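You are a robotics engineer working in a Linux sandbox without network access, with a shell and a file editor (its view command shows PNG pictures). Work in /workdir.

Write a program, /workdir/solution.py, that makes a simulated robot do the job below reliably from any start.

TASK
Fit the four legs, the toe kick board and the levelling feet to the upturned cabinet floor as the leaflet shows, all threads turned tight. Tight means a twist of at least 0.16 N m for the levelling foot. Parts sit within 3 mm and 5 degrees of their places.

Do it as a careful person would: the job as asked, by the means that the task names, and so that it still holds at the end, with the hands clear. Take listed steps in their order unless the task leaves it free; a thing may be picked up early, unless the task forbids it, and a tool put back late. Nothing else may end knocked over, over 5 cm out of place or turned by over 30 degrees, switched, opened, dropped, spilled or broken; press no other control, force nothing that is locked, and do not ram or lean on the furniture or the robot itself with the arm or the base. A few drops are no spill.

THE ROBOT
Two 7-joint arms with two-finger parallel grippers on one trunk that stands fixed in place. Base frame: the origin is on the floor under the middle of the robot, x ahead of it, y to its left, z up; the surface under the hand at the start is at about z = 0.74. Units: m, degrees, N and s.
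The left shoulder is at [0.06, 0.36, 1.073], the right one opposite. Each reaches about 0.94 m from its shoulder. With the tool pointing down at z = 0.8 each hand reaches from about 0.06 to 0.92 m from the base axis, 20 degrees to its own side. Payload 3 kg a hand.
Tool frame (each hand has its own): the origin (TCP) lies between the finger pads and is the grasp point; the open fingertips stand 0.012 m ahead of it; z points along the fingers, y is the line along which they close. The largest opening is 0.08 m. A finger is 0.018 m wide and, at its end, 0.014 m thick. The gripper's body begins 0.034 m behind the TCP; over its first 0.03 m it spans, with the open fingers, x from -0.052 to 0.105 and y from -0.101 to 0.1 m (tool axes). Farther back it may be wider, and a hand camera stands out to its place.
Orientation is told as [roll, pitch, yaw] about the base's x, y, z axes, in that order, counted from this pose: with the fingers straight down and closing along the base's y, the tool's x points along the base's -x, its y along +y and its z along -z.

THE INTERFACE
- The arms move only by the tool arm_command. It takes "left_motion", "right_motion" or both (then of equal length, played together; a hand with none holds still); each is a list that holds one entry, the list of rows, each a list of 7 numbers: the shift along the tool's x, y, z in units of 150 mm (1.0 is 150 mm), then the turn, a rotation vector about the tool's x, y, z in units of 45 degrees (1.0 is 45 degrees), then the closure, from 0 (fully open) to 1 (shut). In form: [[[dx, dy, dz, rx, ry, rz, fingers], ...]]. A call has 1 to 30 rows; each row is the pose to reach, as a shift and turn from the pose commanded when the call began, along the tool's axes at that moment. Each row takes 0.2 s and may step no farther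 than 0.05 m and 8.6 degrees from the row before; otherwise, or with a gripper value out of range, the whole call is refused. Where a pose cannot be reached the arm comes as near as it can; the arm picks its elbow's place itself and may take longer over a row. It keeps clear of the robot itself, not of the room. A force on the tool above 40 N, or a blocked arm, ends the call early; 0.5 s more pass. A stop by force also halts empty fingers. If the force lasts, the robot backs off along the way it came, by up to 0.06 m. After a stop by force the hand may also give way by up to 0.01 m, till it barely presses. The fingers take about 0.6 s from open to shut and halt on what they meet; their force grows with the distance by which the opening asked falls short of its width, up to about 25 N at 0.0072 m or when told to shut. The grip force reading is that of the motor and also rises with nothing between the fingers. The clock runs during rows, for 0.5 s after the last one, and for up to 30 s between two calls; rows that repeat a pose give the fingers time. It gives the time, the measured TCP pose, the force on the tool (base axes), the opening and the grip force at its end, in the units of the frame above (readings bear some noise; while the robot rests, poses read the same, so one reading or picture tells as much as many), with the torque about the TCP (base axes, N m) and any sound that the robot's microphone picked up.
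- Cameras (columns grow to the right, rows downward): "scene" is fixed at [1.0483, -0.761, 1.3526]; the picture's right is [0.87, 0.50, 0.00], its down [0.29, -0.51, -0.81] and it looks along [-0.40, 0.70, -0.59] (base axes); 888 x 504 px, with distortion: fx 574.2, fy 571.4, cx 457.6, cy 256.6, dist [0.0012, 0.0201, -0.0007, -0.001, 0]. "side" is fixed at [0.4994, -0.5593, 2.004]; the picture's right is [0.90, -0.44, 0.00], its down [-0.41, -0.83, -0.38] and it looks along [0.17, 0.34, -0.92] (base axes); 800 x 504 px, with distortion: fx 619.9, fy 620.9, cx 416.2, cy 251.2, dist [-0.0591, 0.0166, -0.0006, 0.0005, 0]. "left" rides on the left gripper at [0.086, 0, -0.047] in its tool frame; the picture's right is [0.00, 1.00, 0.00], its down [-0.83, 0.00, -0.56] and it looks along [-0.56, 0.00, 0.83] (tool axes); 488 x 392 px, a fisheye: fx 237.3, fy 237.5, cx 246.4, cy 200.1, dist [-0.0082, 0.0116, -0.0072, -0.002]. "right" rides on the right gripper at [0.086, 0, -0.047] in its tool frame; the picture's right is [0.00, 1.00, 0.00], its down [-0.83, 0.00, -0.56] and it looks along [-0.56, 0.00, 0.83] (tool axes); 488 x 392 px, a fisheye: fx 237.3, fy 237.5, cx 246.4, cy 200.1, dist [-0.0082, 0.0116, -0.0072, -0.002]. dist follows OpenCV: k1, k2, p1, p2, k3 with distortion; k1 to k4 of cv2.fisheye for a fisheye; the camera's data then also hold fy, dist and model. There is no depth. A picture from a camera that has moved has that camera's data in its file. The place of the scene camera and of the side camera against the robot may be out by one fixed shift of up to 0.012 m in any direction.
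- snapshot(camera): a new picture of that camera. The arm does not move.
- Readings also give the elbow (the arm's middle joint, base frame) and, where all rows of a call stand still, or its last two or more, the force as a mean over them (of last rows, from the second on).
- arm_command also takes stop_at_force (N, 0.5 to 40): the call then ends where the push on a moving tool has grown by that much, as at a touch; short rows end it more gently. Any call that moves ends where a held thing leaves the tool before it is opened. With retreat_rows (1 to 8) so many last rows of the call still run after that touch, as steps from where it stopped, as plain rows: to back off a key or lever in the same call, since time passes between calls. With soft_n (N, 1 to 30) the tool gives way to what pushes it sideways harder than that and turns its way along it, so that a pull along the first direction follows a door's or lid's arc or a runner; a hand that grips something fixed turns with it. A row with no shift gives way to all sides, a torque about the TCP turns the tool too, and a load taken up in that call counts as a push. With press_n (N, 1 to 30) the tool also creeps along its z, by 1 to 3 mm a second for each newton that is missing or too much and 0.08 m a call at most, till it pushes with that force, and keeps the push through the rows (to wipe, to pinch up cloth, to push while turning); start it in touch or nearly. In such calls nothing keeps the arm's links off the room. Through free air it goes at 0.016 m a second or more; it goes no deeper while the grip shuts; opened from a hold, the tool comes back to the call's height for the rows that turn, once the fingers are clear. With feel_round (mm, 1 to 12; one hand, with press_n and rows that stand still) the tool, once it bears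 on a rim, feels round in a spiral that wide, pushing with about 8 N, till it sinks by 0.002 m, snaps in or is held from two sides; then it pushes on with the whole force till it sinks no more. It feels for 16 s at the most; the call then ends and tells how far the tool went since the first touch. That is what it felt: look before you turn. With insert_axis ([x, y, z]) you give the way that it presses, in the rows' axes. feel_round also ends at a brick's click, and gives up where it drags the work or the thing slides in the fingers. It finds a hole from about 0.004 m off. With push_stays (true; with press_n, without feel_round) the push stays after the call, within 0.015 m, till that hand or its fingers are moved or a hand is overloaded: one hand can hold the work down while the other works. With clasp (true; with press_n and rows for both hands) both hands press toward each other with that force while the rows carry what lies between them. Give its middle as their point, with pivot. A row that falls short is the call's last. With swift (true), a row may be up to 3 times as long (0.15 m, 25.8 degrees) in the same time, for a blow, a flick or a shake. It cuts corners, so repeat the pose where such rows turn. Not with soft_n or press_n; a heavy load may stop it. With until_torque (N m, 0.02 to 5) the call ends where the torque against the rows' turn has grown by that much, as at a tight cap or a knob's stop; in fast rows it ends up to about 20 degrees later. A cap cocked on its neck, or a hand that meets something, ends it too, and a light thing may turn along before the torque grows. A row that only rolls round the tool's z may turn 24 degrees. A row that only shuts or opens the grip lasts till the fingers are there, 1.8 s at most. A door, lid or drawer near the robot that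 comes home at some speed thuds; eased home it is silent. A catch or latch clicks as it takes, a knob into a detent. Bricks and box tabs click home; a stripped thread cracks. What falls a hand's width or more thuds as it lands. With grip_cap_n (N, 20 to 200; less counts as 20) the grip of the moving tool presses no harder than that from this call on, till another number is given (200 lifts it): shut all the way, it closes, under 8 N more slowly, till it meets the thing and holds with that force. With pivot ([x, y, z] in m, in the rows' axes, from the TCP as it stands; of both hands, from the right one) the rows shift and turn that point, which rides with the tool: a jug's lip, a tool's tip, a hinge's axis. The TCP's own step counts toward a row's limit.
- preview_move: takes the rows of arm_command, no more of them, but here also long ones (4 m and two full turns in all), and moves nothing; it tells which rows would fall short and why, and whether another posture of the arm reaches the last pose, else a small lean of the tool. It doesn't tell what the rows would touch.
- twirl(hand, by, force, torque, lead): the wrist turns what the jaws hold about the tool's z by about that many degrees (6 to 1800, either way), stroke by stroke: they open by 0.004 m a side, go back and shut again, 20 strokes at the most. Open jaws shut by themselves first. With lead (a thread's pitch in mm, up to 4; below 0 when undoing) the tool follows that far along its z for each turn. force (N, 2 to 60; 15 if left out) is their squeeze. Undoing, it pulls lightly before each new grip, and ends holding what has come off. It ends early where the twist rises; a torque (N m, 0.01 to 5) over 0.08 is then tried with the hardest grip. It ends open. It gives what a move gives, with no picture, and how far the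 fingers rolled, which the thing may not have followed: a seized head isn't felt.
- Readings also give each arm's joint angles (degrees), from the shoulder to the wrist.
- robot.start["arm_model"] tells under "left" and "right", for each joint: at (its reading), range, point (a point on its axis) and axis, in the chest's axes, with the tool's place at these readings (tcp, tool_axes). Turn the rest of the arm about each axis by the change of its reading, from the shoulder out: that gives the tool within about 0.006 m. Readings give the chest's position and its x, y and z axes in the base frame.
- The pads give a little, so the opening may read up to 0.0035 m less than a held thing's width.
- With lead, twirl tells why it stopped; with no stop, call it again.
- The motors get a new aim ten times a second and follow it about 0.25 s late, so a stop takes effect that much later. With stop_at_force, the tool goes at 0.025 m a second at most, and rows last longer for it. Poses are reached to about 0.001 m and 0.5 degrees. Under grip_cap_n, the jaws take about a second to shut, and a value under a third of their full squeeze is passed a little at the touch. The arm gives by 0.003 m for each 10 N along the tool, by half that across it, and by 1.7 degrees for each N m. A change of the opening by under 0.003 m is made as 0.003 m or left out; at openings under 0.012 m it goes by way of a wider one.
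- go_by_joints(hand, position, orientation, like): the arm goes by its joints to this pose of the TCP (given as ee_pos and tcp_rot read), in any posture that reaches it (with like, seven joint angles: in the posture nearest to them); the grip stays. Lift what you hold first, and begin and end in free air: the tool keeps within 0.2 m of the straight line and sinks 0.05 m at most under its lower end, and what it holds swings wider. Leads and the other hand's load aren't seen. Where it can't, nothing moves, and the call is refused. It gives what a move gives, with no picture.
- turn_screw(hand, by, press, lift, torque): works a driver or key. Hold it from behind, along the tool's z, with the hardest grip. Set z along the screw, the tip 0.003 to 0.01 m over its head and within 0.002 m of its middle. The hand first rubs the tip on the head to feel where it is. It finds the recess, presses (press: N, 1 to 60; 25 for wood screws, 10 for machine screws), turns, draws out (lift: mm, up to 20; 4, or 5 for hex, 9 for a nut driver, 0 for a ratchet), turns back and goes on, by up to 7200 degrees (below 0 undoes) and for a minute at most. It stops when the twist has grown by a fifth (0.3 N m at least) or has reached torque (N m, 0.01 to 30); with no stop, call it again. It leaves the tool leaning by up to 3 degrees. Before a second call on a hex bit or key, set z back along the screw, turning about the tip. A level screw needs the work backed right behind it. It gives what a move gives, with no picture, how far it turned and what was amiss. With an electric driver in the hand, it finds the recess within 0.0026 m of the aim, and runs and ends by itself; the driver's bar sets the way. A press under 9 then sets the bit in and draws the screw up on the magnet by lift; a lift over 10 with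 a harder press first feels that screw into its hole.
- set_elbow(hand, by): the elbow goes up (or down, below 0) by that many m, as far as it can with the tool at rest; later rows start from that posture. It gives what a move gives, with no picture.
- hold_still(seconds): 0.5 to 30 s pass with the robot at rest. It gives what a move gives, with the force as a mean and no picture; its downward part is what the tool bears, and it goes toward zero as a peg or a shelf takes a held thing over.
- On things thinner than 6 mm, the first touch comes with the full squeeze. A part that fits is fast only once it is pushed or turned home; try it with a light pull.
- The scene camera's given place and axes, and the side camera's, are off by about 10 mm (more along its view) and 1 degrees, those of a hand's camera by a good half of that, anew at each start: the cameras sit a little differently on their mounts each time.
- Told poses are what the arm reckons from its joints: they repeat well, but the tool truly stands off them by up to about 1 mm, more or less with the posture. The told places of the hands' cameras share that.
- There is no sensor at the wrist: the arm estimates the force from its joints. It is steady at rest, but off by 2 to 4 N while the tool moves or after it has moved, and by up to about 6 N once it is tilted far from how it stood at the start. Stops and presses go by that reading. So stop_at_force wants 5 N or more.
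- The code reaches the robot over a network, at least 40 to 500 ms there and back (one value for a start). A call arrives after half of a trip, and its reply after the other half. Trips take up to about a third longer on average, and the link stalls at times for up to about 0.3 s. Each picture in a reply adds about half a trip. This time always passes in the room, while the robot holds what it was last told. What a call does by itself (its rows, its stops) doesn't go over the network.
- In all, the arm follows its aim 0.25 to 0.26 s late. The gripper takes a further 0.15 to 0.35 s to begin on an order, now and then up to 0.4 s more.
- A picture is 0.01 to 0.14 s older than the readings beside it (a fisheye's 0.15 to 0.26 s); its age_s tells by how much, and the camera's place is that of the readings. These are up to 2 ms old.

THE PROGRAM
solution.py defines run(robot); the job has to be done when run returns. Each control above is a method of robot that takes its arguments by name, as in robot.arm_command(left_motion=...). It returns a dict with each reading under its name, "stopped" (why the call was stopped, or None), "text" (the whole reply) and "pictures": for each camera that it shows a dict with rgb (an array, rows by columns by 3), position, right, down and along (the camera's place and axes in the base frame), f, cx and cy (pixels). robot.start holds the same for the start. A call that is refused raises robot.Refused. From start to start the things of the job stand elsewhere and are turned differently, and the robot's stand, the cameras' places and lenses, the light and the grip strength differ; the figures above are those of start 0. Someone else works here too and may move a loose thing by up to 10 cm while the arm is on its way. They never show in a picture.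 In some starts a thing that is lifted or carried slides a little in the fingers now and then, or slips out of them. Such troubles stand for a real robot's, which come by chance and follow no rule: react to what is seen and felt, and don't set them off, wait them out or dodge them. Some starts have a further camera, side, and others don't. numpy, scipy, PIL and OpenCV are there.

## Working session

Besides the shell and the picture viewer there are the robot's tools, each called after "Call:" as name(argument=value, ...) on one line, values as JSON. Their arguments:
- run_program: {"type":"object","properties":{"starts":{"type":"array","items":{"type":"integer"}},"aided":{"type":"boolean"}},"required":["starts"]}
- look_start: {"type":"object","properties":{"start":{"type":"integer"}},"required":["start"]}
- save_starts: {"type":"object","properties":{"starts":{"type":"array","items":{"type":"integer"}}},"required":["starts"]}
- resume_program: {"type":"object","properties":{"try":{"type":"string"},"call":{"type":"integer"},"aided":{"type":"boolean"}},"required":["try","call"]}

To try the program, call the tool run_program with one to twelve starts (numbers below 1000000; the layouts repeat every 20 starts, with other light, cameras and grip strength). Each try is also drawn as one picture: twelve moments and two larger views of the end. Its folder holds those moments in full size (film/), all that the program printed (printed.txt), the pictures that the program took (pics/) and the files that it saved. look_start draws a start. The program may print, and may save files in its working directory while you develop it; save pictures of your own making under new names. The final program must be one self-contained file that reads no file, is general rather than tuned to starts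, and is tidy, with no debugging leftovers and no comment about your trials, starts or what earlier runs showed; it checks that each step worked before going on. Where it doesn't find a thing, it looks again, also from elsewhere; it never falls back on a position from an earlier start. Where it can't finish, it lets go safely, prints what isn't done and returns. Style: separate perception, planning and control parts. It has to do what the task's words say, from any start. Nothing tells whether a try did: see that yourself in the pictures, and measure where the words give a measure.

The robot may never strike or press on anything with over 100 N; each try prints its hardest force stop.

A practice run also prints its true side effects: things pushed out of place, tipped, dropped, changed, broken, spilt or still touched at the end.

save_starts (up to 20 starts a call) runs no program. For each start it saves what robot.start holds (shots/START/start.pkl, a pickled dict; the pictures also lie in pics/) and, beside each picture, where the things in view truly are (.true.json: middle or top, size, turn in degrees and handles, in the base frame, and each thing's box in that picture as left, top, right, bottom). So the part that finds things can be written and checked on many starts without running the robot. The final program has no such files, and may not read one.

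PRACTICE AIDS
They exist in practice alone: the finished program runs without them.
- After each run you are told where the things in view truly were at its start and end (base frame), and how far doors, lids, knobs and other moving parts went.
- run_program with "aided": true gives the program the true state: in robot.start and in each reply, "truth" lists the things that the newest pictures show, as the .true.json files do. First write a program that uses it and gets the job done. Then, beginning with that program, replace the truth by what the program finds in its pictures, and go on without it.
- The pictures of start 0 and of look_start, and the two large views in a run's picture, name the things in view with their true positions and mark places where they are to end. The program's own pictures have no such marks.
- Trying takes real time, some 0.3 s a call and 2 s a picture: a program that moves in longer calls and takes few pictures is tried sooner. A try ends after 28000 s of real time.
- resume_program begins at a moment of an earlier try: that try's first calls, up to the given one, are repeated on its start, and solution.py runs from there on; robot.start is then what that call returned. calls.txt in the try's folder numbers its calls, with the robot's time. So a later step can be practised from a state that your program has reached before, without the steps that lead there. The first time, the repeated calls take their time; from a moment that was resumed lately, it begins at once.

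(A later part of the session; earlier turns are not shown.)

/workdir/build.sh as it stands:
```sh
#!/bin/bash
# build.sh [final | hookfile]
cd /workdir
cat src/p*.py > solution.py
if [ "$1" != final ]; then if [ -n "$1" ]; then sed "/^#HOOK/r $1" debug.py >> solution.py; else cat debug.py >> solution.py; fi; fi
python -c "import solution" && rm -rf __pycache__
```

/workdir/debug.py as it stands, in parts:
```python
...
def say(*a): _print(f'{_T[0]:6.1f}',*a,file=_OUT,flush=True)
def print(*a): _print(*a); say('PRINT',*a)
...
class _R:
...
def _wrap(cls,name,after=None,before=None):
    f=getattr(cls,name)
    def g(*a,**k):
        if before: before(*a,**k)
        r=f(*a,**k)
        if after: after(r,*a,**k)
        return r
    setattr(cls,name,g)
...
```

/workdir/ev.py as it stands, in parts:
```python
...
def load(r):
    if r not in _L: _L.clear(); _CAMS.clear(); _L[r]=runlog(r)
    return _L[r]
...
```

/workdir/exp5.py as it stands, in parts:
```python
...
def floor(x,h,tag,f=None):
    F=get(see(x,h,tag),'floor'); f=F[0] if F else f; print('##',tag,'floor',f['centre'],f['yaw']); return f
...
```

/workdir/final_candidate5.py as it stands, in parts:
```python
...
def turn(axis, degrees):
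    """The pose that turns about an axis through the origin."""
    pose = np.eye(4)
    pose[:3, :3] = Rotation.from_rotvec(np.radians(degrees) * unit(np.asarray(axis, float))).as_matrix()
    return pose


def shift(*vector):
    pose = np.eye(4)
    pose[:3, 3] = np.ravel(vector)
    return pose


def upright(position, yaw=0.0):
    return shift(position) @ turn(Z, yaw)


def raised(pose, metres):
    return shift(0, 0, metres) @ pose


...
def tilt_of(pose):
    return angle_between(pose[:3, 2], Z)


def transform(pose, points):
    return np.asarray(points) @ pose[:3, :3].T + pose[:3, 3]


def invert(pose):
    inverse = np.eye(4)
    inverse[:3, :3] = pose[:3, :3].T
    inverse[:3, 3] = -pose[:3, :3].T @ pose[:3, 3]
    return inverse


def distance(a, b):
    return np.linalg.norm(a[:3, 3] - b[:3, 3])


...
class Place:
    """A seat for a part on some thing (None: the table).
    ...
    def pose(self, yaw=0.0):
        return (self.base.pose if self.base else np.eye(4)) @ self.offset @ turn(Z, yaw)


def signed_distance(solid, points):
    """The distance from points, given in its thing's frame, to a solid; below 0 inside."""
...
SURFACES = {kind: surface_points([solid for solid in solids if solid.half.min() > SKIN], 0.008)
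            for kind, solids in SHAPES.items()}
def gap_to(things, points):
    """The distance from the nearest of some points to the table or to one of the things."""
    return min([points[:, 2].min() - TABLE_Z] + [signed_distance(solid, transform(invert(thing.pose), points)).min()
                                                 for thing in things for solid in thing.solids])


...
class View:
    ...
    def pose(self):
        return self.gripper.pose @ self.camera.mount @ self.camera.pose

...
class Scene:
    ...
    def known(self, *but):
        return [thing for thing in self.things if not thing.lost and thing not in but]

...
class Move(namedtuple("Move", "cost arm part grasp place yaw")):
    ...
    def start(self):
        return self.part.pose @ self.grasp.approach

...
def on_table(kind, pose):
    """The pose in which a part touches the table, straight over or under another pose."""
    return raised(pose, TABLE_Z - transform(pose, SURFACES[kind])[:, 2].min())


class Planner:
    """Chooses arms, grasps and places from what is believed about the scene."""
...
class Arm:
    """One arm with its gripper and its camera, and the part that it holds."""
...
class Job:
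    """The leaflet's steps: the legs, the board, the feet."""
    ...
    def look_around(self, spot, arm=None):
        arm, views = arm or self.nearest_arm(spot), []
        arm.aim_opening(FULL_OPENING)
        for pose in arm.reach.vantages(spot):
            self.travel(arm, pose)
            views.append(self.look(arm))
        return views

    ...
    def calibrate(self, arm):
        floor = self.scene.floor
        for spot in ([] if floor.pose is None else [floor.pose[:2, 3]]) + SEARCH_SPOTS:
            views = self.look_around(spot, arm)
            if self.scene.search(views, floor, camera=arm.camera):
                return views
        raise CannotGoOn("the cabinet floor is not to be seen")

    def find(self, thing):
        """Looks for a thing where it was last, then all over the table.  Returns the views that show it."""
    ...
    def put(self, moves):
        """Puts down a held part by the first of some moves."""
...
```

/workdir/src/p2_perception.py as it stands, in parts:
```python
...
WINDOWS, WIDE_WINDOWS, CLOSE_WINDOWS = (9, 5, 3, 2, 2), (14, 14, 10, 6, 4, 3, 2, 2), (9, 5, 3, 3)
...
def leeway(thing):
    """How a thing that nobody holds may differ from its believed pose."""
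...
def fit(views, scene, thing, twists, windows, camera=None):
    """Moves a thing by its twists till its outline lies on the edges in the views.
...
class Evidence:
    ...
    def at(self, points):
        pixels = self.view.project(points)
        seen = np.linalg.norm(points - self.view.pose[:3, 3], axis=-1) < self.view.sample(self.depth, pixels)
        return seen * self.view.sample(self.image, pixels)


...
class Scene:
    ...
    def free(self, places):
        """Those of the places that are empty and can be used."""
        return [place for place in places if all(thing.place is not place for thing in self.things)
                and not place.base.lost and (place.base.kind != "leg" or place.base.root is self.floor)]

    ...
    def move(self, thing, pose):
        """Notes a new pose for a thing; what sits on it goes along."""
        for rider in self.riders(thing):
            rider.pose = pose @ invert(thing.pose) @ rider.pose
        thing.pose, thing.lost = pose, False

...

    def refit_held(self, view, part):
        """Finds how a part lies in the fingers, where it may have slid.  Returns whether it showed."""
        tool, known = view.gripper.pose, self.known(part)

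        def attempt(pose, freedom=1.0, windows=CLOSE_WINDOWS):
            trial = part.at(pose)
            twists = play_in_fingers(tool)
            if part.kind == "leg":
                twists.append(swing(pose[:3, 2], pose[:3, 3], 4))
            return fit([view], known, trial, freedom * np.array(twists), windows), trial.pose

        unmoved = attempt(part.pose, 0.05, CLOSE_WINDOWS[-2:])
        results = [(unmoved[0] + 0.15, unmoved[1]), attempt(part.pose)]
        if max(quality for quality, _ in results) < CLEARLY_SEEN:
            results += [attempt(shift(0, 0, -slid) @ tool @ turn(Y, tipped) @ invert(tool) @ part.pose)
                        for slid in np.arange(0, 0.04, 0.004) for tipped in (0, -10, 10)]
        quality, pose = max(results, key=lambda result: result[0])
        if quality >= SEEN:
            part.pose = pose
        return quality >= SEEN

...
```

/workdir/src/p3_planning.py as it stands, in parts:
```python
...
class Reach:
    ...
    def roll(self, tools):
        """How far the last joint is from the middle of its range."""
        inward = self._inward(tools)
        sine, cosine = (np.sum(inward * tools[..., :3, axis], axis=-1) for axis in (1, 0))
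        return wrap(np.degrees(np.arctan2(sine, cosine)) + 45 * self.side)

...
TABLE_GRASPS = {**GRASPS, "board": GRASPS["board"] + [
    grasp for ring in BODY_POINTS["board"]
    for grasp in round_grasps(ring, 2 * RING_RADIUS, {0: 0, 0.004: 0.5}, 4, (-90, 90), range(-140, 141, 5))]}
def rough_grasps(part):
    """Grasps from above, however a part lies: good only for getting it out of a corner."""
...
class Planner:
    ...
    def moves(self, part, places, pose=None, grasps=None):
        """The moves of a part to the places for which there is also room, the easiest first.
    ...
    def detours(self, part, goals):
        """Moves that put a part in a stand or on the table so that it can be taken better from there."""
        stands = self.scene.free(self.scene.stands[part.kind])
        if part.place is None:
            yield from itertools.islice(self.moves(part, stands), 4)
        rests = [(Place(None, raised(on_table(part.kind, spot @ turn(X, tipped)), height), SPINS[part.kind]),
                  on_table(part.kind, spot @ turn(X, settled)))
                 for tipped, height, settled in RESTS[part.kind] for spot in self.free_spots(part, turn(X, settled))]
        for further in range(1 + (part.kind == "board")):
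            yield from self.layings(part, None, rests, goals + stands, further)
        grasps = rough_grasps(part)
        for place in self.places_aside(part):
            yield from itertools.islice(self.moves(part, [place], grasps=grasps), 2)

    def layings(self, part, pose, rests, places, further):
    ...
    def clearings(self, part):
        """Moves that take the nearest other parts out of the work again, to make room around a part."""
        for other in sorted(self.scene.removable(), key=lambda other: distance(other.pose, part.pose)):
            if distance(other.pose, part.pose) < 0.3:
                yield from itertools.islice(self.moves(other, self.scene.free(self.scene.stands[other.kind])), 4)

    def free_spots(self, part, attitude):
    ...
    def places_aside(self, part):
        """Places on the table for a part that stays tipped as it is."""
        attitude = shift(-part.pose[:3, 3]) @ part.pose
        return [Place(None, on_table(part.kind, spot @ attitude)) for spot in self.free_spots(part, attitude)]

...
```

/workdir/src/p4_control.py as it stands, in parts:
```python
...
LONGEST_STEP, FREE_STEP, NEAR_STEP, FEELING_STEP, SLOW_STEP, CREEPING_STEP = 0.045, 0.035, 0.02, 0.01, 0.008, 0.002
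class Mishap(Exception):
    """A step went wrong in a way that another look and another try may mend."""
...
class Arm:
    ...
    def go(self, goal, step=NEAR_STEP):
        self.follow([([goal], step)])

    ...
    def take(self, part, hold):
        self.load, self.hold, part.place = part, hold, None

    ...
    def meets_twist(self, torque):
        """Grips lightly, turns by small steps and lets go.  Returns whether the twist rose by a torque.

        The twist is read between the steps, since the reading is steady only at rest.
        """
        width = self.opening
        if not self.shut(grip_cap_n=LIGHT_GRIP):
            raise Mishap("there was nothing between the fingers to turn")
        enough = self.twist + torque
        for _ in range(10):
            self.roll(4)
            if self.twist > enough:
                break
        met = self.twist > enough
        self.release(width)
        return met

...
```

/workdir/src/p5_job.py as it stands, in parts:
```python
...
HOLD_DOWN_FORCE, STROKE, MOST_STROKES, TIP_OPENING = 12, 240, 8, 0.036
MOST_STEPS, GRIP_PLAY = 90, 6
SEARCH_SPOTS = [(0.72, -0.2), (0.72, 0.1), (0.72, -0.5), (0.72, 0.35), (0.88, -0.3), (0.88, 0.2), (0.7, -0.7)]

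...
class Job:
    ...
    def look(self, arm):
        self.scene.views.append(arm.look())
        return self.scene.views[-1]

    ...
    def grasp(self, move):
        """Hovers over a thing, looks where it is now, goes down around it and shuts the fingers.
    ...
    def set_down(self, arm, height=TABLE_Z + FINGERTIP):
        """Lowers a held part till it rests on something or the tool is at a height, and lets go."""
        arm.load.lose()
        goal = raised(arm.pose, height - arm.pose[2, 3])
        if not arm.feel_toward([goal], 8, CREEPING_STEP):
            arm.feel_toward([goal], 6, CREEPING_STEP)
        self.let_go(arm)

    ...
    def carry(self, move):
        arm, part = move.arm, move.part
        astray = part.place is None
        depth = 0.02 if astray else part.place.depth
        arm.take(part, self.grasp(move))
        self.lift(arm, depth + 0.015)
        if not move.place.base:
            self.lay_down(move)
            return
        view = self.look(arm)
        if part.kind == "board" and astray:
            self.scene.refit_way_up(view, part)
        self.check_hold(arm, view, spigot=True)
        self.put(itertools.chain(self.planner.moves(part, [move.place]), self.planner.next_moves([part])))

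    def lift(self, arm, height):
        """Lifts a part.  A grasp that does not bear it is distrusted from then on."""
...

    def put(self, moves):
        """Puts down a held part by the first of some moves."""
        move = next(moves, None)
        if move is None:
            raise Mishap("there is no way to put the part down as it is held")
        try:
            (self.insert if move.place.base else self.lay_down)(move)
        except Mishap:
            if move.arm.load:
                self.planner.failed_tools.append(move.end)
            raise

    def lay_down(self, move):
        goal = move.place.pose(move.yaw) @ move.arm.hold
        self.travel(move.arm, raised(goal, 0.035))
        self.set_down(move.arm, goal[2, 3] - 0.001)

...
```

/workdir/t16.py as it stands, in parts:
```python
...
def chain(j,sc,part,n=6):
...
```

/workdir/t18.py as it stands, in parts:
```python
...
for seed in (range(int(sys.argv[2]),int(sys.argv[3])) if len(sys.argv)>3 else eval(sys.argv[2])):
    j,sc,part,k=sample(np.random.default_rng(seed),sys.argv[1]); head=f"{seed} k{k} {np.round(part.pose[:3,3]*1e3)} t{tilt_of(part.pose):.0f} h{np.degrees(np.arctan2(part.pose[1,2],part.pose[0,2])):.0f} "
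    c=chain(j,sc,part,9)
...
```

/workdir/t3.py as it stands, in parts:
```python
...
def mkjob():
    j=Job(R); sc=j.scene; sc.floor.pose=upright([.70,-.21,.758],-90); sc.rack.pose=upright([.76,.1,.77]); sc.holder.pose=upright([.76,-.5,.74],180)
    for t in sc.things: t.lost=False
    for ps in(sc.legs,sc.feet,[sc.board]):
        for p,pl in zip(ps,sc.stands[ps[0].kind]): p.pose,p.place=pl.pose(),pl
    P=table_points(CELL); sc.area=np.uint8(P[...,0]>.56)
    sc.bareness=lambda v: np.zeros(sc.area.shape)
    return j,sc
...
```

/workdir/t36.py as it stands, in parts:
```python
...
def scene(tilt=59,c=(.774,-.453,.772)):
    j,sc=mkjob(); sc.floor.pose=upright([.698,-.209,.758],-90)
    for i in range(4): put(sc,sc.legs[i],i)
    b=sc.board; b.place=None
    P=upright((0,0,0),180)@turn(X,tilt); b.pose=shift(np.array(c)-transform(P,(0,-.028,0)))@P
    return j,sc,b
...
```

```bash
cd /workdir && cat runs/070_start165/printed.txt | cut -c1-260; cat h_tw.py; grep -h "TW" runs/060_start*/out.txt | cut -c1-200 | head -30
```

```text
[0.622, -0.309, 0.848] -30:0.12 -30:0.44 -30:0.59 -30:0.69 -30:0.66
[0.772, -0.308, 0.848] -31:0.11 -31:0.33 -31:0.54 -30:0.66 -31:0.72
[0.621, -0.099, 0.848] -29:0.19 -29:0.45 -29:0.64 -29:0.81 -29:0.65
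[0.771, -0.099, 0.848] -19:0.17 -21:0.43 -24:0.51 -27:0.55 -30:0.57
_roll=Arm.roll
def _r(arm,d,**k):
    _roll(arm,d,**k)
    if d==4: say('  TW %.2f'%arm.twist)
Arm.roll=_r
_wrap(Arm,'shut',lambda r,a,**k:k and say('  TW base %.2f'%a.twist))
 602.7   TW base 0.08
 603.6   TW 0.28
 604.4   TW 0.54
 686.1   TW base -0.01
 687.0   TW 0.19
 687.9   TW 0.27
 688.7   TW 0.57
 770.9   TW base -0.00
 771.7   TW 0.33
 772.6   TW 0.45
 854.2   TW base 0.05
 855.1   TW 0.27
 855.9   TW 0.27
 856.8   TW 0.49
 566.9   TW base -0.06
 567.6   TW 0.17
 568.4   TW 0.19
 569.2   TW 0.51
 647.2   TW base -0.06
 648.0   TW 0.15
 648.7   TW 0.18
 649.5   TW 0.33
 728.5   TW base -0.12
 729.3   TW 0.09
 730.0   TW 0.12
 730.8   TW 0.21
 731.6   TW 0.13
 732.3   TW 0.44
 811.3   TW base -0.06
 812.0   TW 0.53
```

```bash
cd /workdir && cat > t40.py <<'E'
# stray feet close to / on the floor: what chain does the planner give
from t16 import *
def near(seed):
    rng=np.random.default_rng(seed); j,sc=mkjob(); k=rng.integers(4)
    for i in range(4): put(sc,sc.legs[i],i)
    put(sc,sc.board,0)
    order=list(np.argsort([sc.legs[i].pose[0,3]*.3+sc.legs[i].pose[1,3] for i in range(4)]))
    for n,i in enumerate(order[:k]): put(sc,sc.feet[n],i)
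    part=sc.feet[k]; part.place=None; others=sc.known(part)
    while True:
        xy=rng.uniform((.6,-.36),(.86,.03))
        P=on_table('foot',shift(*xy,0)@turn(Z,rng.uniform(0,360))@turn(X,rng.choice([56,56,180])))
        for h in (0,.018):
            Q=raised(P,h+.0005); pts=transform(Q,SURFACES['foot'])
            if gap_to(others,pts)>0 and (h==0 or signed_distance(sc.floor.solids[0],transform(invert(sc.floor.pose),pts.mean(0)*[1,1,0]+[0,0,.74+h]))<1e-4): part.pose=raised(P,h); return j,sc,part,k
for seed in range(int(sys.argv[1]),int(sys.argv[2])):
    j,sc,part,k=near(seed); head=f"{seed} k{k} {np.round(part.pose[:3,3]*1e3)} t{tilt_of(part.pose):.0f} "
    c=chain(j,sc,part,12)
    print(head.replace('. ',' '),' | '.join(x.split(' to ')[0].replace('tilt ','').replace('right','R').replace('left','L')+(' '+x.split()[-1] if x[-1]=='s' and int(x.split()[-1][:-1])>8 else '') for x in c),flush=True)
E
(timeout 560 python t40.py 0 20 > o1.txt 2>&1 &  timeout 560 python t40.py 20 40 > o2.txt 2>&1; wait); cat o1.txt o2.txt | cut -c1-220
```

```text
0 k3 [ 670 -344  778.] t56  leg R 37->20
1 k1 [ 681 -195  778.] t56  leg L 36->25
2 k3 [ 639 -191  771.] t180  rough R 0->0 | table80 R 65->35 | leg R 26->30
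3 k3 [ 624 -191  778.] t56  leg R 26->60
4 k2 [ 758 -213  778.] t56  CLEAR foot rack R 0->0 12s | leg R 27->40
5 k2 [ 614 -210  778.] t56  leg R 21->35
6 k1 [ 689 -216  778.] t56  rough R 0->0 9s | leg R 31->25
7 k3 [678 -19 760.] t56  leg L 6->50
8 k2 [ 857 -236  760.] t56  CLEAR foot rack R 0->0 | CLEAR board holder R 0->0 | rack R 16->40
9 k1 [786  -3 753.] t180  CLEAR leg rack R 0->0 | CLEAR board holder R 0->0 | DRAG R 20->20 | rough L 0->0 | table80 L 65->35 | rack L 31->25
10 k3 [ 688 -135  771.] t180  CLEAR foot rack R 0->0 11s | CLEAR leg rack R 0->0 12s | rough L 15->15 | table80 L 65->35 | rack L 37->20
11 k0 [ 730 -125  778.] t56  DRAG R 20->20 11s | leg R 19->40
12 k2 [ 691 -270  778.] t56  leg R 26->60
13 k3 [ 706 -158  771.] t180  rough R 0->0 | table80 R 65->35 | leg R 26->30
14 k0 [694 -86 771.] t180  table80 L 65->35 | leg L 26->30
15 k3 [ 620 -264  778.] t56  DRAG L 20->20 11s | rough R 0->0 11s | leg R 26->30
16 k2 [ 712 -323  778.] t56  CLEAR foot rack R 0->0 12s | CLEAR foot rack R 5->5 11s | DRAG R 0->0 | leg R 25->50
17 k2 [ 656 -210  778.] t56  leg R 28->30
18 k3 [ 724 -312  778.] t56  CLEAR foot rack R 0->0 | CLEAR foot rack R 5->5 | table56 R 28->36 | leg R 26->30
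19 k2 [681 -80 778.] t56  leg L 26->60
20 k3 [ 720 -313  778.] t56  CLEAR foot rack R 0->0 14s | CLEAR foot rack R 5->5 13s | rough R 15->15 10s | leg R 31->25
21 k1 [ 714 -360  778.] t56  leg R 36->40
22 k3 [ 613 -174  778.] t56  table56 L 66->64 | leg L 26->30
23 k0 [770 -27 760.] t56  DRAG R 0->0 | rough L 0->0 | leg L 26->30
24 k1 [ 705 -136  778.] t56  rough R 0->0 11s | leg R 31->25
25 k2 [ 600 -276  778.] t56  rough R 30->30 10s | leg R 26->30
26 k3 [ 667 -145  778.] t56  DRAG R 20->20 13s | leg R 36->25
27 k0 [647 -24 760.] t56  leg L 13->50
28 k2 [ 613 -232  778.] t56  leg R 26->60
29 k3 [ 732 -157  778.] t56  leg R 13->60
30 k0 [ 712 -324  778.] t56  DRAG R 0->0 12s | table56 R 30->14 | leg R 26->30
31 k2 [856 -85 760.] t56  CLEAR leg rack R 0->0 | CLEAR foot rack R 5->5 | CLEAR board holder R 0->0 | CLEAR leg rack R 10->10 | table56 R 19->14 | rack R 37->20
32 k3 [ 749 -213  778.] t56  CLEAR foot rack R 0->0 11s | DRAG R 20->20 | leg R 19->40
33 k3 [748  -6 760.] t56  rough L 0->0 | leg L 26->30
34 k0 [860  -5 753.] t180  CLEAR board holder R 0->0 | CLEAR leg rack R 0->0 | CLEAR leg rack L 0->0 | NONE
35 k0 [719   5 760.] t56  leg L 28->30
36 k1 [704 -11 760.] t56  leg L 26->30
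37 k0 [ 683 -184  778.] t56  leg R 32->25
38 k0 [ 714 -171  778.] t56  leg R 25->50
39 k3 [ 725 -140  778.] t56  leg R 27->40
```

```bash
cd /workdir && python - <<'E'
import re
def sub(f,a,b):
    s=open(f).read(); assert s.count(a)==1,(f,a,s.count(a)); open(f,'w').write(s.replace(a,b))
sub('src/p3_planning.py','''        grasps = rough_grasps(part)
        for place in self.places_aside(part):
            yield from itertools.islice(self.moves(part, [place], grasps=grasps), 2)
''','''        for grasps, place in itertools.product((rough_grasps(part), TABLE_GRASPS[part.kind]), self.places_aside(part)):
            yield from itertools.islice(self.moves(part, [place], grasps=grasps), 2)
''')
sub('src/p3_planning.py','''            if distance(other.pose, part.pose) < 0.3:
                yield from itertools.islice(self.moves(other, self.scene.free(self.scene.stands[other.kind])), 4)
''','''            yield from itertools.islice(self.moves(other, self.scene.free(self.scene.stands[other.kind])), 4)
''')
sub('src/p4_control.py','''        The twist is read between the steps, since the reading is steady only at rest.
''','''        The twist is read between the steps, since the reading is steady only at rest.  Once it has
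        risen, it has to last through one more and longer step; at a hard stop the light grip slips.
''')
sub('src/p4_control.py','''            if self.twist > enough:
                break
''','''            if self.twist > enough:
                self.roll(12)
                break
''')
sub('src/p5_job.py','''        arm, part = move.arm, move.part
        astray = part.place is None
        depth = 0.02 if astray else part.place.depth
        arm.take(part, self.grasp(move))
        self.lift(arm, depth + 0.015)
        if not move.place.base:
            self.lay_down(move)
            return
        view = self.look(arm)
        if part.kind == "board" and astray:
''','''        arm, part, source = move.arm, move.part, move.part.place
        arm.take(part, self.grasp(move))
        if source in self.scene.goals["foot"]:
            self.unscrew(arm, source)
        else:
            self.lift(arm, (source.depth if source else 0.02) + 0.015)
        if not move.place.base:
            self.lay_down(move)
            return
        view = self.look(arm)
        if part.kind == "board" and source is None:
''')
sub('src/p5_job.py','''    def put(self, moves):
''','''    def unscrew(self, arm, seat):
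        """Lifts a foot out of its leg, turning it back first, since its thread may have caught."""
        tool = arm.pose
        arm.go(raised(arm.load.pose, 0.005) @ turn(Z, UNDOING_TURN) @ arm.hold, CREEPING_STEP)
        self.lift(arm, seat.depth + 0.01)
        if self.scene.has_risen(self.look(arm), seat.base, arm.pose[2, 3] - tool[2, 3]):
            self.planner.failed_tools.append(tool)
            self.set_down(arm, tool[2, 3])
            raise Mishap("the leg came up with the foot")

    def put(self, moves):
''')
sub('src/p5_job.py','''MOST_STEPS, GRIP_PLAY = 90, 6
''','''MOST_STEPS, GRIP_PLAY, UNDOING_TURN = 90, 6, 40
''')
E
grep -n "^def fit" -A62 src/p2_perception.py; grep -n "^def leeway" -A22 src/p2_perception.py; grep -n "SEEN" src/p2_perception.py | head -3; sed -n 620,660p src/p2_perception.py
```

```text
334:def fit(views, scene, thing, twists, windows, camera=None):
335-    """Moves a thing by its twists till its outline lies on the edges in the views.
336-
337-    If a camera is given, the way it sits on its hand is fitted too, and with it how far the tool
338-    truly stood off its told poses.  Returns the share of the expected edges that were found in place.
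339-    """
340-    def mount_twists(pose):
341-        return freedoms(pose, [0.005] * 3, [0.5] * 3)
342-
343-    free = {thing: twists}
344-    if camera:
345-        camera.pose, free[camera] = np.eye(4), mount_twists(np.eye(4))
346-        for view in views:
347-            view.gripper.pose, free[view.gripper] = view.told_tool, freedoms(view.told_tool, [0.0005] * 3, [0.02] * 3)
348-    ends = np.cumsum([0] + [len(twists) for twists in free.values()])
349-    slots = {mover: slice(*ends[k:k + 2]) for k, mover in enumerate(free)}
350-    priors, amounts = {mover: mover.pose for mover in free}, np.zeros(ends[-1])
351-    for window in windows:
352-        slopes, offsets, hits = [np.zeros((0, len(amounts)))], [np.zeros(0)], []
353-        for view, on_tool in itertools.product(views, (False, True) if camera and window <= 10 else (False,)):
354-            edges = pad_edges(view) if on_tool else visible_edges(view, thing, scene)
355-            if not len(edges.points):
356-                continue
357-            offset, shown = measure_edges(view, edges, window)
358-            slope = np.zeros((len(offset), len(amounts)))
359-            if camera:
360-                slope[:, slots[camera]] = -edge_motion(view, edges, mount_twists(view.pose))
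361-            if not on_tool:
362-                slope[:, slots[thing]] = edge_motion(view, edges, twists)
363-                hits.extend(shown & (np.abs(offset) < 0.65 * window))
364-                if camera:
365-                    slope[:, slots[view.gripper]] = -edge_motion(view, edges, free[view.gripper])
366-            slopes.append(slope[shown])
367-            offsets.append(offset[shown])
368-        slope, offset, change = np.vstack(slopes), np.concatenate(offsets), np.zeros(len(amounts))
369-        for scale in np.geomspace(window, 0.3 * window, 5):
370-            weights = 1 / (1 + ((offset - slope @ change) / scale) ** 2) ** 2 / (0.5 * window) ** 2
371-            change = np.linalg.solve(slope.T * weights @ slope + np.eye(len(amounts)),
372-                                     slope.T * weights @ offset - amounts)
373-        amounts += change
374-        for mover in free:
375-            mover.pose = moved(priors[mover], free[mover], amounts[slots[mover]])
376-    return sum(hits) / (len(hits) + 3)
377-
378-
379-# ---- Searching for a thing
380-
381-SEARCH_CORNER, SEARCH_SIZE, CELL = np.array([0.45, -0.95, TABLE_Z]), np.array([0.5, 1.5]), 0.005
382-
383-
384-def table_points(step):
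385-    """A grid of points in the plane of the table top."""
386-    cells = np.indices(np.rint(SEARCH_SIZE / step).astype(int)).transpose(1, 2, 0)
387-    return SEARCH_CORNER + np.dstack([step * (cells + 0.5), np.zeros(cells.shape[:2])])
388-
389-
390-def value_under(table_map, points):
391-    """What a map of the table holds under each of some points; nothing beyond its edges."""
392-    cells = np.clip((points - SEARCH_CORNER)[..., :2] / CELL + 1, 0, np.array(table_map.shape) + 1).astype(int)
393-    return np.pad(table_map, 1)[cells[..., 0], cells[..., 1]]
394-
395-
396-class Evidence:
303:def leeway(thing):
304-    """How a thing that nobody holds may differ from its believed pose."""
305-    if thing.kind in STANDING_HEIGHT:
306-        return freedoms(thing.pose, (0.005, 0.005, 0.0005), (0.1, 0.1, 2))
307-    if thing.place and thing.place.base:
308-        return freedoms(thing.pose, (0.002, 0.002, 0.001), (1.5, 1.5, 1))
309-    return freedoms(upright(thing.pose[:3, 3]), (0.003, 0.003, 0.0005), (0.7, 0.7, 4))
310-
311-
312-def play_in_fingers(tool):
313-    """How a held thing may differ from its believed pose."""
314-    return freedoms(tool, (0.002, 0.0007, 0.003), (0.3, 2.5, 0.3))
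315-
316-
317-def moved(pose, twists, amounts):
318-    """A pose after so much of each twist."""
319-    twist = amounts @ np.asarray(twists)
320-    position = pose[:3, 3]
321-    result = turn(twist[3:], np.degrees(np.linalg.norm(twist[3:]))) @ pose
322-    result[:3, 3] = position + twist[:3] + np.cross(twist[3:], position)
323-    return result
324-
325-
498:SEEN, FOUND, WELL_SEEN, CLEARLY_SEEN = 0.5, 0.62, 0.7, 0.8  # shares of the expected edges that show
583:    def refit(self, views, thing, least=SEEN):
592:        if quality < CLEARLY_SEEN:  # wide windows may have caught the edges of something else
        quality, pose = max(results, key=lambda result: result[0])
        if quality >= SEEN:
            part.pose = pose
        return quality >= SEEN

    def refit_way_up(self, view, board):
        """Finds which way up the held board is: its rings sit a little off its middle."""
        trials = [board.at(board.pose @ turn(Y, over)) for over in (0, 180)]
        twists = play_in_fingers(view.gripper.pose)
        kept, turned = (fit([view], self.known(board), trial, twists, CLOSE_WINDOWS + (2, 2)) for trial in trials)
        if turned > kept + 0.04:
            board.pose = trials[1].pose

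    def refit_spigot(self, views, leg, least=SEEN):
        """Finds which way the square spigot of a leg is turned."""
        known = self.known(leg) + [Thing("leg", leg.pose, leg.solids[:1])]

        def attempt(spin):
            trial = Thing("leg", leg.pose @ turn(Z, spin), leg.solids[1:2])
            twists = [swing(leg.pose[:3, 2], leg.pose[:3, 3], 8)] + freedoms(leg.pose, [0.0003] * 3, [0] * 3)
            return fit(views, known, trial, twists, WINDOWS[1:]), rotation_between(leg.pose, trial.pose)[2]

        quality, spin = max(map(attempt, range(-45, 45, 10)))
        if quality >= least:
            leg.pose = leg.pose @ turn(Z, spin if abs(spin) > SPIN_DOUBT else spin / 3)

    def solids_on(self, thing):
        """The solids of the parts on a thing, in its frame.  A rack that is yet to be seen counts as full."""
        parts = [(rider.kind, invert(thing.pose) @ rider.pose) for rider in self.riders(thing)]
        if thing is self.rack and self.legs[0].pose is None:
            parts = [(kind, place.offset) for kind in ("leg", "foot") for place in self.stands[kind]]
        return [solid._replace(centre=transform(pose, solid.centre)) for kind, pose in parts for solid in SHAPES[kind]]

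    def search(self, views, thing, guesses=(), camera=None):
        """Searches the whole table for a thing.  Returns whether it was found."""
        known = self.known(thing, *self.riders(thing))
        trial = Thing(thing.kind, None, thing.solids + self.solids_on(thing))
        poses = likely_poses(trial, views, known, self.table_area(), 4)
        poses += [other for pose in poses for other in turned_over(thing, pose)] + lying_around(thing, poses[0])
        if best_fit(trial, poses + list(guesses), views, known, camera) < FOUND:
            return False
```

```bash
cd /workdir && python - <<'E'
def sub(f,a,b):
    s=open(f).read(); assert s.count(a)==1,(f,a,s.count(a)); open(f,'w').write(s.replace(a,b))
sub('src/p2_perception.py','''    def refit_held(self, view, part):
''','''    def has_risen(self, view, part, rise):
        """Whether a view shows a part higher by so much rather than where it is believed to be."""
        trials = [part.at(raised(part.pose, height), part.place) for height in (0, rise)]
        stayed, risen = (fit([view], self.known(part), trial, leeway(trial), WINDOWS[-2:]) for trial in trials)
        return risen > stayed + 0.05

    def refit_held(self, view, part):
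''')
E
cat > h_res2.py <<'E'
_init=_R.__init__
def _i(s,r):
    _init(s,r); st=dict(r.hold_still(seconds=.5))
    st['pictures']={h:r.snapshot(camera=h)['pictures'][h] for h in('left','right')}
    st['arm_model']=r.start.get('arm_model') or {h:dict(point=p) for h,p in {'left': [[0.06, 0.36, 0.0]], 'right': [[0.06, -0.36, 0.0]]}.items()}
    st.setdefault('chest position',[0,0,1.073]); s.start=st
_R.__init__=_i
def _sv(j):
    sc=j.scene; sc.floor.pose=upright([.70,-.21,.758],-92); sc.rack.pose=upright([.76,.1,.77]); sc.holder.pose=upright([.76,-.5,.74])
    sc.rack.lost=sc.holder.lost=sc.floor.lost=False
    for p,pl in [*zip(sc.legs,sc.goals['leg']),(sc.board,sc.goals['board'][0])]: p.pose,p.place,p.lost=pl.pose(),pl,False
    fl=max(range(4),key=lambda i:sc.legs[i].pose[0,3]+sc.legs[i].pose[1,3])
    for i,(p,pl) in enumerate(zip(sc.feet,sc.goals['foot'])):
        if i!=fl: p.pose,p.place,p.lost=pl.pose(),pl,False
    sc.feet[fl].pose=upright([.776,-.03,.77])
    for a in j.arms: j.calibrate(a)
    j.find(sc.rack); j.look_around((.75,-.5)); j.look_around((.7,.3))
    j.working_place=Place(None,upright(sc.floor.pose[:3,3],-90)); j.passed|={*sc.legs,sc.board}
Job.survey=_sv
_wrap(Scene,'has_risen',lambda r,s,v,p,h:say('  MOVE risen?',r,np.round(_Q[-2:],2).tolist(),h))
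_roll=Arm.roll
def _r(arm,d,**k):
    _roll(arm,d,**k)
    if d in(4,12): say('  TW %d %.2f'%(d,arm.twist))
Arm.roll=_r
_wrap(Arm,'shut',lambda r,a,**k:k and say('  TW base %.2f'%a.twist))
E
cp h_res2.py h_res3.py; cat >> h_res3.py <<'E'
# force the clearing path; the first time without the turn back
_det=Planner.detours; _N=[0]
def _d(p,part,goals):
    if _N[0]<3: return iter(())
    return _det(p,part,goals)
Planner.detours=_d
_dr=Planner.drags
Planner.drags=lambda p,part: iter(()) if _N[0]<3 else _dr(p,part)
_un=Job.unscrew
def _u(j,arm,seat):
    global UNDOING_TURN
    UNDOING_TURN=0 if _N[0]==0 else 40; _N[0]+=1
    _un(j,arm,seat)
Job.unscrew=_u
E
./build.sh h_res3.py; cat brief.sh
```

```text
#!/bin/bash
# brief.sh run  : key lines of a run's log
grep -E "MOVE|INJECT|PRINT|search|False|END|Error|misfit|PASS|WIPE" runs/$1/out.txt | tail -n +${2:-5} | sed 's/  */ /g; s/\[ /[/g; s/Trying again: //' | grep -v "injected drop" | cut -c1-${3:-150}
```

Call:
resume_program(try="069_start168", call=271, aided=true)

```text
start 168: the program ran to its end; ended at 1953 s after 670 calls; force stops 14, the hardest at 48 N; side effects: none; picture: runs/072_start168/film.png
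truly, at the start (base frame, m): cabinet floor middle [0.813, -0.205, 0.76], turned -101.0 degrees; cabinet leg middle [0.655, 0.135, 0.798], turned -90.0 degrees; cabinet leg middle [0.725, 0.135, 0.798], turned -90.0 degrees; cabinet leg middle [0.795, 0.135, 0.798], turned -90.0 degrees; cabinet leg middle [0.865, 0.135, 0.798], turned -90.0 degrees; toe kick board middle [0.76, -0.473, 0.794], turned 180.0 degrees; levelling foot middle [0.655, 0.065, 0.765], turned -90.0 degrees; levelling foot middle [0.725, 0.065, 0.765], turned -90.0 degrees; levelling foot middle [0.795, 0.065, 0.765], turned -90.0 degrees; levelling foot middle [0.865, 0.065, 0.765], turned -90.0 degrees
truly, at the end (base frame, m): cabinet floor middle [0.704, -0.208, 0.76], turned -83.0 degrees; cabinet leg middle [0.641, -0.32, 0.808], turned -83.0 degrees; cabinet leg middle [0.79, -0.303, 0.808], turned -83.0 degrees; cabinet leg middle [0.617, -0.112, 0.808], turned -84.0 degrees; cabinet leg middle [0.766, -0.095, 0.808], turned -84.0 degrees; toe kick board middle [0.791, -0.198, 0.804], turned -83.0 degrees; levelling foot middle [0.641, -0.32, 0.848], turned -113.0 degrees; levelling foot middle [0.766, -0.095, 0.848], turned -146.0 degrees; levelling foot middle [0.79, -0.303, 0.848], turned -160.0 degrees; levelling foot middle [0.617, -0.112, 0.848], turned 171.0 degrees
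er the stop); the commanded pose is now the measured one
Trying again: the left arm was stopped: stopped in row 7 (left hand): the force on the tool passed its limit at 48 N (the readings are from after the stop); the commanded pose is now the measured one
Trying again: the left arm was stopped: stopped in row 7 (left hand): the force on the tool passed its limit at 46 N (the readings are from after the stop); the commanded pose is now the measured one
Trying again: the left arm was stopped: stopped in row 7 (left hand): the force on the tool passed its limit at 46 N (the readings are from after the stop); the commanded pose is now the measured one
Trying again: the left arm was stopped: stopped in row 7 (left hand): the force on the tool passed its limit at 47 N (the readings are from after the stop); the commanded pose is now the measured one
Trying again: the left arm was stopped: stopped in row 7 (left hand): the force on the tool passed its limit at 48 N (the readings are from after the stop); the commanded pose is now the measured one
Trying again: the left arm was stopped: stopped in row 8 (left hand): the force on the tool passed its limit at 46 N (the readings are from after the stop); the commanded pose is now the measured one
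Trying again: the left arm was stopped: stopped in row 7 (left hand): the force on the tool passed its limit at 47 N (the readings are from after the stop); the commanded pose is now the measured one
Trying again: the left arm was stopped: stopped in row 7 (left hand): the force on the tool passed its limit at 46 N (the readings are from after the stop); the commanded pose is now the measured one
Trying again: the left arm was stopped: stopped in row 7 (left hand): the force on the tool passed its limit at 47 N (the readings are from after the stop); the commanded pose is now the measured one
Trying again: the left arm was stopped: stopped in row 7 (left hand): the force on the tool passed its limit at 46 N (the readings are from after the stop); the commanded pose is now the measured one
Trying again: the left arm was stopped: stopped in row 7 (left hand): the force on the tool passed its limit at 47 N (the readings are from after the stop); the commanded pose is now the measured one
Trying again: the left arm was stopped: stopped in row 7 (left hand): the force on the tool passed its limit at 46 N (the readings are from after the stop); the commanded pose is now the measured one
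Trying again: the foot is not where it was
```

```bash
cd /workdir && ./brief.sh 072_start168 1 170 | head -70; grep -n "TW" runs/072_start168/out.txt | awk '{printf "%s:%s ", $(NF-1), $NF} END{print ""}'
```

```text
 565.0 v3 search floor True q0.93/9 [698.4 -209.1 760.2] err[-2.6 -0.1 0.2] y-91.4/-92 t0.0/0 [-5.2 -4.2 -5.5]
 596.0 v7 search floor True q0.91/9 [700.2 -208.3 760.1] err[-0.8 0.7 0.1] y-91.8/-92 t0.1/0 [-9.4 1.8 -6.6]
 623.0 v11 search rack True q0.93/10 [759.7 100.2 769.7] y-179.6 t0.0 
 691.1 v23 search foot True q0.78/23 [772.5 -27.8 759.2] err[-3.5 0.2 1.2] y-87.8/-47 t175.4/180 
 700.5 MOVE call 57 foot left cost 0.10 [628.1 -103.5 878.8] tilt 0 roll 38 -> [790.1 135. 783.3] tilt 0 roll 48 rack
 717.4 MOVE risen? True [0.52, 0.93] 0.02746838313369515
 724.9 PRINT the leg came up with the foot
 746.6 v29 search foot True q0.81/28 [627.9 -101.6 858. ] err[-1.1 0.4 -2. ] y39.8/-122 t2.3/0 
 746.6 MOVE call 78 foot right cost 0.10 [627.8 -101.6 876.8] tilt 0 roll -41 -> [650.1 136.4 781.9] tilt 0 roll -54 rack
 767.9 MOVE risen? False [0.94, 0.58] 0.0265366866002128
 787.0 MOVE call 101 leg right cost 0.00 [628.1 -102.6 827.5] tilt 0 roll -41 -> [654.2 63.5 817.7] tilt 0 roll -50 rack
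 822.5 MOVE call 124 foot right cost 1.04 [785.7 -306. 880.2] tilt 15 roll -29 -> [719.8 133.6 785.6] tilt 15 roll -69 rack
 839.7 MOVE risen? False [0.14, 0.16] 0.02652497665365483
 871.5 MOVE call 149 foot left cost 7.39 [771.6 -28.1 770.9] tilt 42 roll 128 -> [678.7 279.5 771.9] tilt 42 roll 109 table
 878.3 PRINT the left arm was stopped: stopped in row 10 (left hand): the force on the tool passed its limit at 46 N (the readings are from after the stop); the commanded
 881.6 MOVE call 154 foot left cost 7.39 [771.6 -28.1 770.9] tilt 42 roll 128 -> [678.7 279.5 771.9] tilt 42 roll 109 table
 887.7 PRINT the left arm was stopped: stopped in row 7 (left hand): the force on the tool passed its limit at 48 N (the readings are from after the stop); the commanded 
 891.2 MOVE call 158 foot left cost 7.39 [771.6 -28.1 770.9] tilt 42 roll 128 -> [678.7 279.5 771.9] tilt 42 roll 109 table
 897.4 PRINT the left arm was stopped: stopped in row 7 (left hand): the force on the tool passed its limit at 48 N (the readings are from after the stop); the commanded 
 901.0 MOVE call 162 foot left cost 7.39 [771.6 -28.1 770.9] tilt 42 roll 128 -> [678.7 279.5 771.9] tilt 42 roll 109 table
 907.1 PRINT the left arm was stopped: stopped in row 7 (left hand): the force on the tool passed its limit at 46 N (the readings are from after the stop); the commanded 
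 910.8 MOVE call 166 foot left cost 7.39 [771.6 -28.1 770.9] tilt 42 roll 128 -> [678.7 279.5 771.9] tilt 42 roll 109 table
 917.1 PRINT the left arm was stopped: stopped in row 7 (left hand): the force on the tool passed its limit at 46 N (the readings are from after the stop); the commanded 
 920.8 MOVE call 170 foot left cost 7.39 [771.6 -28.1 770.9] tilt 42 roll 128 -> [678.7 279.5 771.9] tilt 42 roll 109 table
 926.5 PRINT the left arm was stopped: stopped in row 7 (left hand): the force on the tool passed its limit at 47 N (the readings are from after the stop); the commanded 
 930.3 MOVE call 174 foot left cost 7.39 [771.6 -28.1 770.9] tilt 42 roll 128 -> [678.7 279.5 771.9] tilt 42 roll 109 table
 936.5 PRINT the left arm was stopped: stopped in row 7 (left hand): the force on the tool passed its limit at 48 N (the readings are from after the stop); the commanded 
 940.3 MOVE call 178 foot left cost 7.39 [771.6 -28.1 770.9] tilt 42 roll 128 -> [678.7 279.5 771.9] tilt 42 roll 109 table
 946.1 PRINT the left arm was stopped: stopped in row 8 (left hand): the force on the tool passed its limit at 46 N (the readings are from after the stop); the commanded 
 949.8 MOVE call 182 foot left cost 7.39 [771.6 -28.1 770.9] tilt 42 roll 128 -> [678.7 279.5 771.9] tilt 42 roll 109 table
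 955.6 PRINT the left arm was stopped: stopped in row 7 (left hand): the force on the tool passed its limit at 47 N (the readings are from after the stop); the commanded 
 959.5 MOVE call 186 foot left cost 7.39 [771.6 -28.1 770.9] tilt 42 roll 128 -> [678.7 279.5 771.9] tilt 42 roll 109 table
 964.8 PRINT the left arm was stopped: stopped in row 7 (left hand): the force on the tool passed its limit at 46 N (the readings are from after the stop); the commanded 
 968.5 MOVE call 190 foot left cost 7.39 [771.6 -28.1 770.9] tilt 42 roll 128 -> [678.7 279.5 771.9] tilt 42 roll 109 table
 974.0 PRINT the left arm was stopped: stopped in row 7 (left hand): the force on the tool passed its limit at 47 N (the readings are from after the stop); the commanded 
 977.7 MOVE call 194 foot left cost 7.39 [771.6 -28.1 770.9] tilt 42 roll 128 -> [678.7 279.5 771.9] tilt 42 roll 109 table
 983.0 PRINT the left arm was stopped: stopped in row 7 (left hand): the force on the tool passed its limit at 46 N (the readings are from after the stop); the commanded 
 986.8 MOVE call 198 foot left cost 7.39 [771.6 -28.1 770.9] tilt 42 roll 128 -> [678.7 279.5 771.9] tilt 42 roll 109 table
 992.1 PRINT the left arm was stopped: stopped in row 7 (left hand): the force on the tool passed its limit at 47 N (the readings are from after the stop); the commanded 
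 995.6 MOVE call 202 foot left cost 7.39 [771.6 -28.1 770.9] tilt 42 roll 128 -> [678.7 279.5 771.9] tilt 42 roll 109 table
1001.0 PRINT the left arm was stopped: stopped in row 7 (left hand): the force on the tool passed its limit at 46 N (the readings are from after the stop); the commanded 
1004.6 MOVE call 206 foot left cost 7.39 [771.6 -28.1 770.9] tilt 42 roll 128 -> [678.7 279.5 771.9] tilt 42 roll 109 table
1010.6 v50 refit foot False q0.18/2 [772.5 -27.8 759.2] err[-1.5 -7.8 1.2] y-87.8/-51 t175.4/180
1010.6 PRINT the foot is not where it was
1035.3 v54 search foot True q0.89/22 [770.8 -20.1 759.3] err[-3.2 -0.1 1.3] y-151.4/-51 t175.9/180 
1046.4 MOVE call 220 foot left cost 6.15 [769.9 -20.2 770.9] tilt 39 roll 131 -> [678.8 279.8 771.7] tilt 39 roll 111 table
1068.3 MOVE LAY [678.8 279.8 771.7] tilt 176
1100.5 v59 search foot True q0.83/22 [679. 279.1 759.1] err[-1. 0.1 1.1] y-178.3/-53 t178.2/180 
1100.5 MOVE call 242 foot left cost 9.86 [678.7 279.2 770.8] tilt 64 roll 93 -> [680. 296.7 781.2] tilt 35 roll -56 table
1126.6 MOVE LAY [680. 296.7 781.2] tilt 80
1160.8 v64 search foot False q0.55/26 [680.4 285.6 782.4] err[-13.6 0.6 17.4] y150.3/179 t80.0/94 
1184.3 v68 search foot True q0.78/24 [693.1 285.5 765.5] err[-0.9 0.5 0.5] y147.8/179 t94.0/94 
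1184.3 MOVE call 274 foot left cost 1.57 [692.6 273.8 764.6] tilt 24 roll -29 -> [680. 274.6 763.8] tilt 14 roll -44 table
1205.1 MOVE LAY [680. 274.6 763.8] tilt 56
1235.7 v73 search foot True q0.83/24 [678.4 283.4 755.7] err[-0.6 0.4 -1.3] y-23.8/172 t51.1/56 
1235.7 MOVE call 295 foot left cost 2.62 [677. 270. 771.7] tilt 27 roll -20 -> [863.4 140.1 785.7] tilt 25 roll -9 rack
1256.4 MOVE LAY [680.1 271.1 770.5] tilt 56
1287.1 v79 search foot True q0.81/26 [678.9 285.7 755.9] err[-1.1 0.7 -1.1] y-2.4/169 t51.8/56 
1287.1 MOVE call 317 foot left cost 2.67 [677.3 272.2 771.7] tilt 27 roll -27 -> [863.3 139.9 785.7] tilt 25 roll -9 rack
1325.0 MOVE call 338 leg left cost 0.00 [654.4 64.1 818.1] tilt 0 roll 32 -> [619.5 -112.9 828.6] tilt 0 roll 47 floor
1395.9 misfit 0.34 [0.3 -1.5 0.1]
1395.9 misfit 0.66 [3.2 -0.9 -0.2]
1395.9 misfit 0.17 [-0.1 0.4 -0.1]
1395.9 misfit 0.28 [1.2 1.2 -0.6]
1395.9 MOVE call 382 foot right cost 0.31 [651.7 132.9 785.7] tilt 1 roll -54 -> [790.9 -305.9 881.3] tilt 2 roll -41 leg
1432.2 MOVE call 403 foot right cost 0.85 [720.3 132.6 785. ] tilt 14 roll -51 -> [766.6 -99.9 881.3] tilt 13 roll -58 leg
1471.1 MOVE call 425 foot left cost 0.31 [792. 135.5 784.7] tilt 1 roll 48 -> [615. -114.9 880.2] tilt 1 roll 43 leg
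1947.4 misfit 0.28 [-0.1 0.5 -1. ]
1947.4 misfit 0.12 [-0.4 0.6 -1.5]
1947.4 misfit 0.09 [0.4 0. -1.4]
base:0.04 4:0.36 4:0.46 12:0.45 base:-0.14 4:0.22 4:0.38 12:0.53 base:0.00 4:0.18 4:-0.04 4:0.02 4:-0.05 4:0.02 4:-0.10 4:-0.14 4:-0.05 4:-0.03 4:-0.08 base:0.10 4:0.02 4:-0.02 4:-0.09 4:-0.01 4:-0.19 4:-0.17 4:-0.07 4:-0.06 4:-0.22 4:0.03 base:-0.08 4:0.21 4:0.47 12:0.23 base:-0.00 4:0.25 4:0.46 12:0.47 base:-0.13 4:0.19 4:0.29 12:0.47 
```

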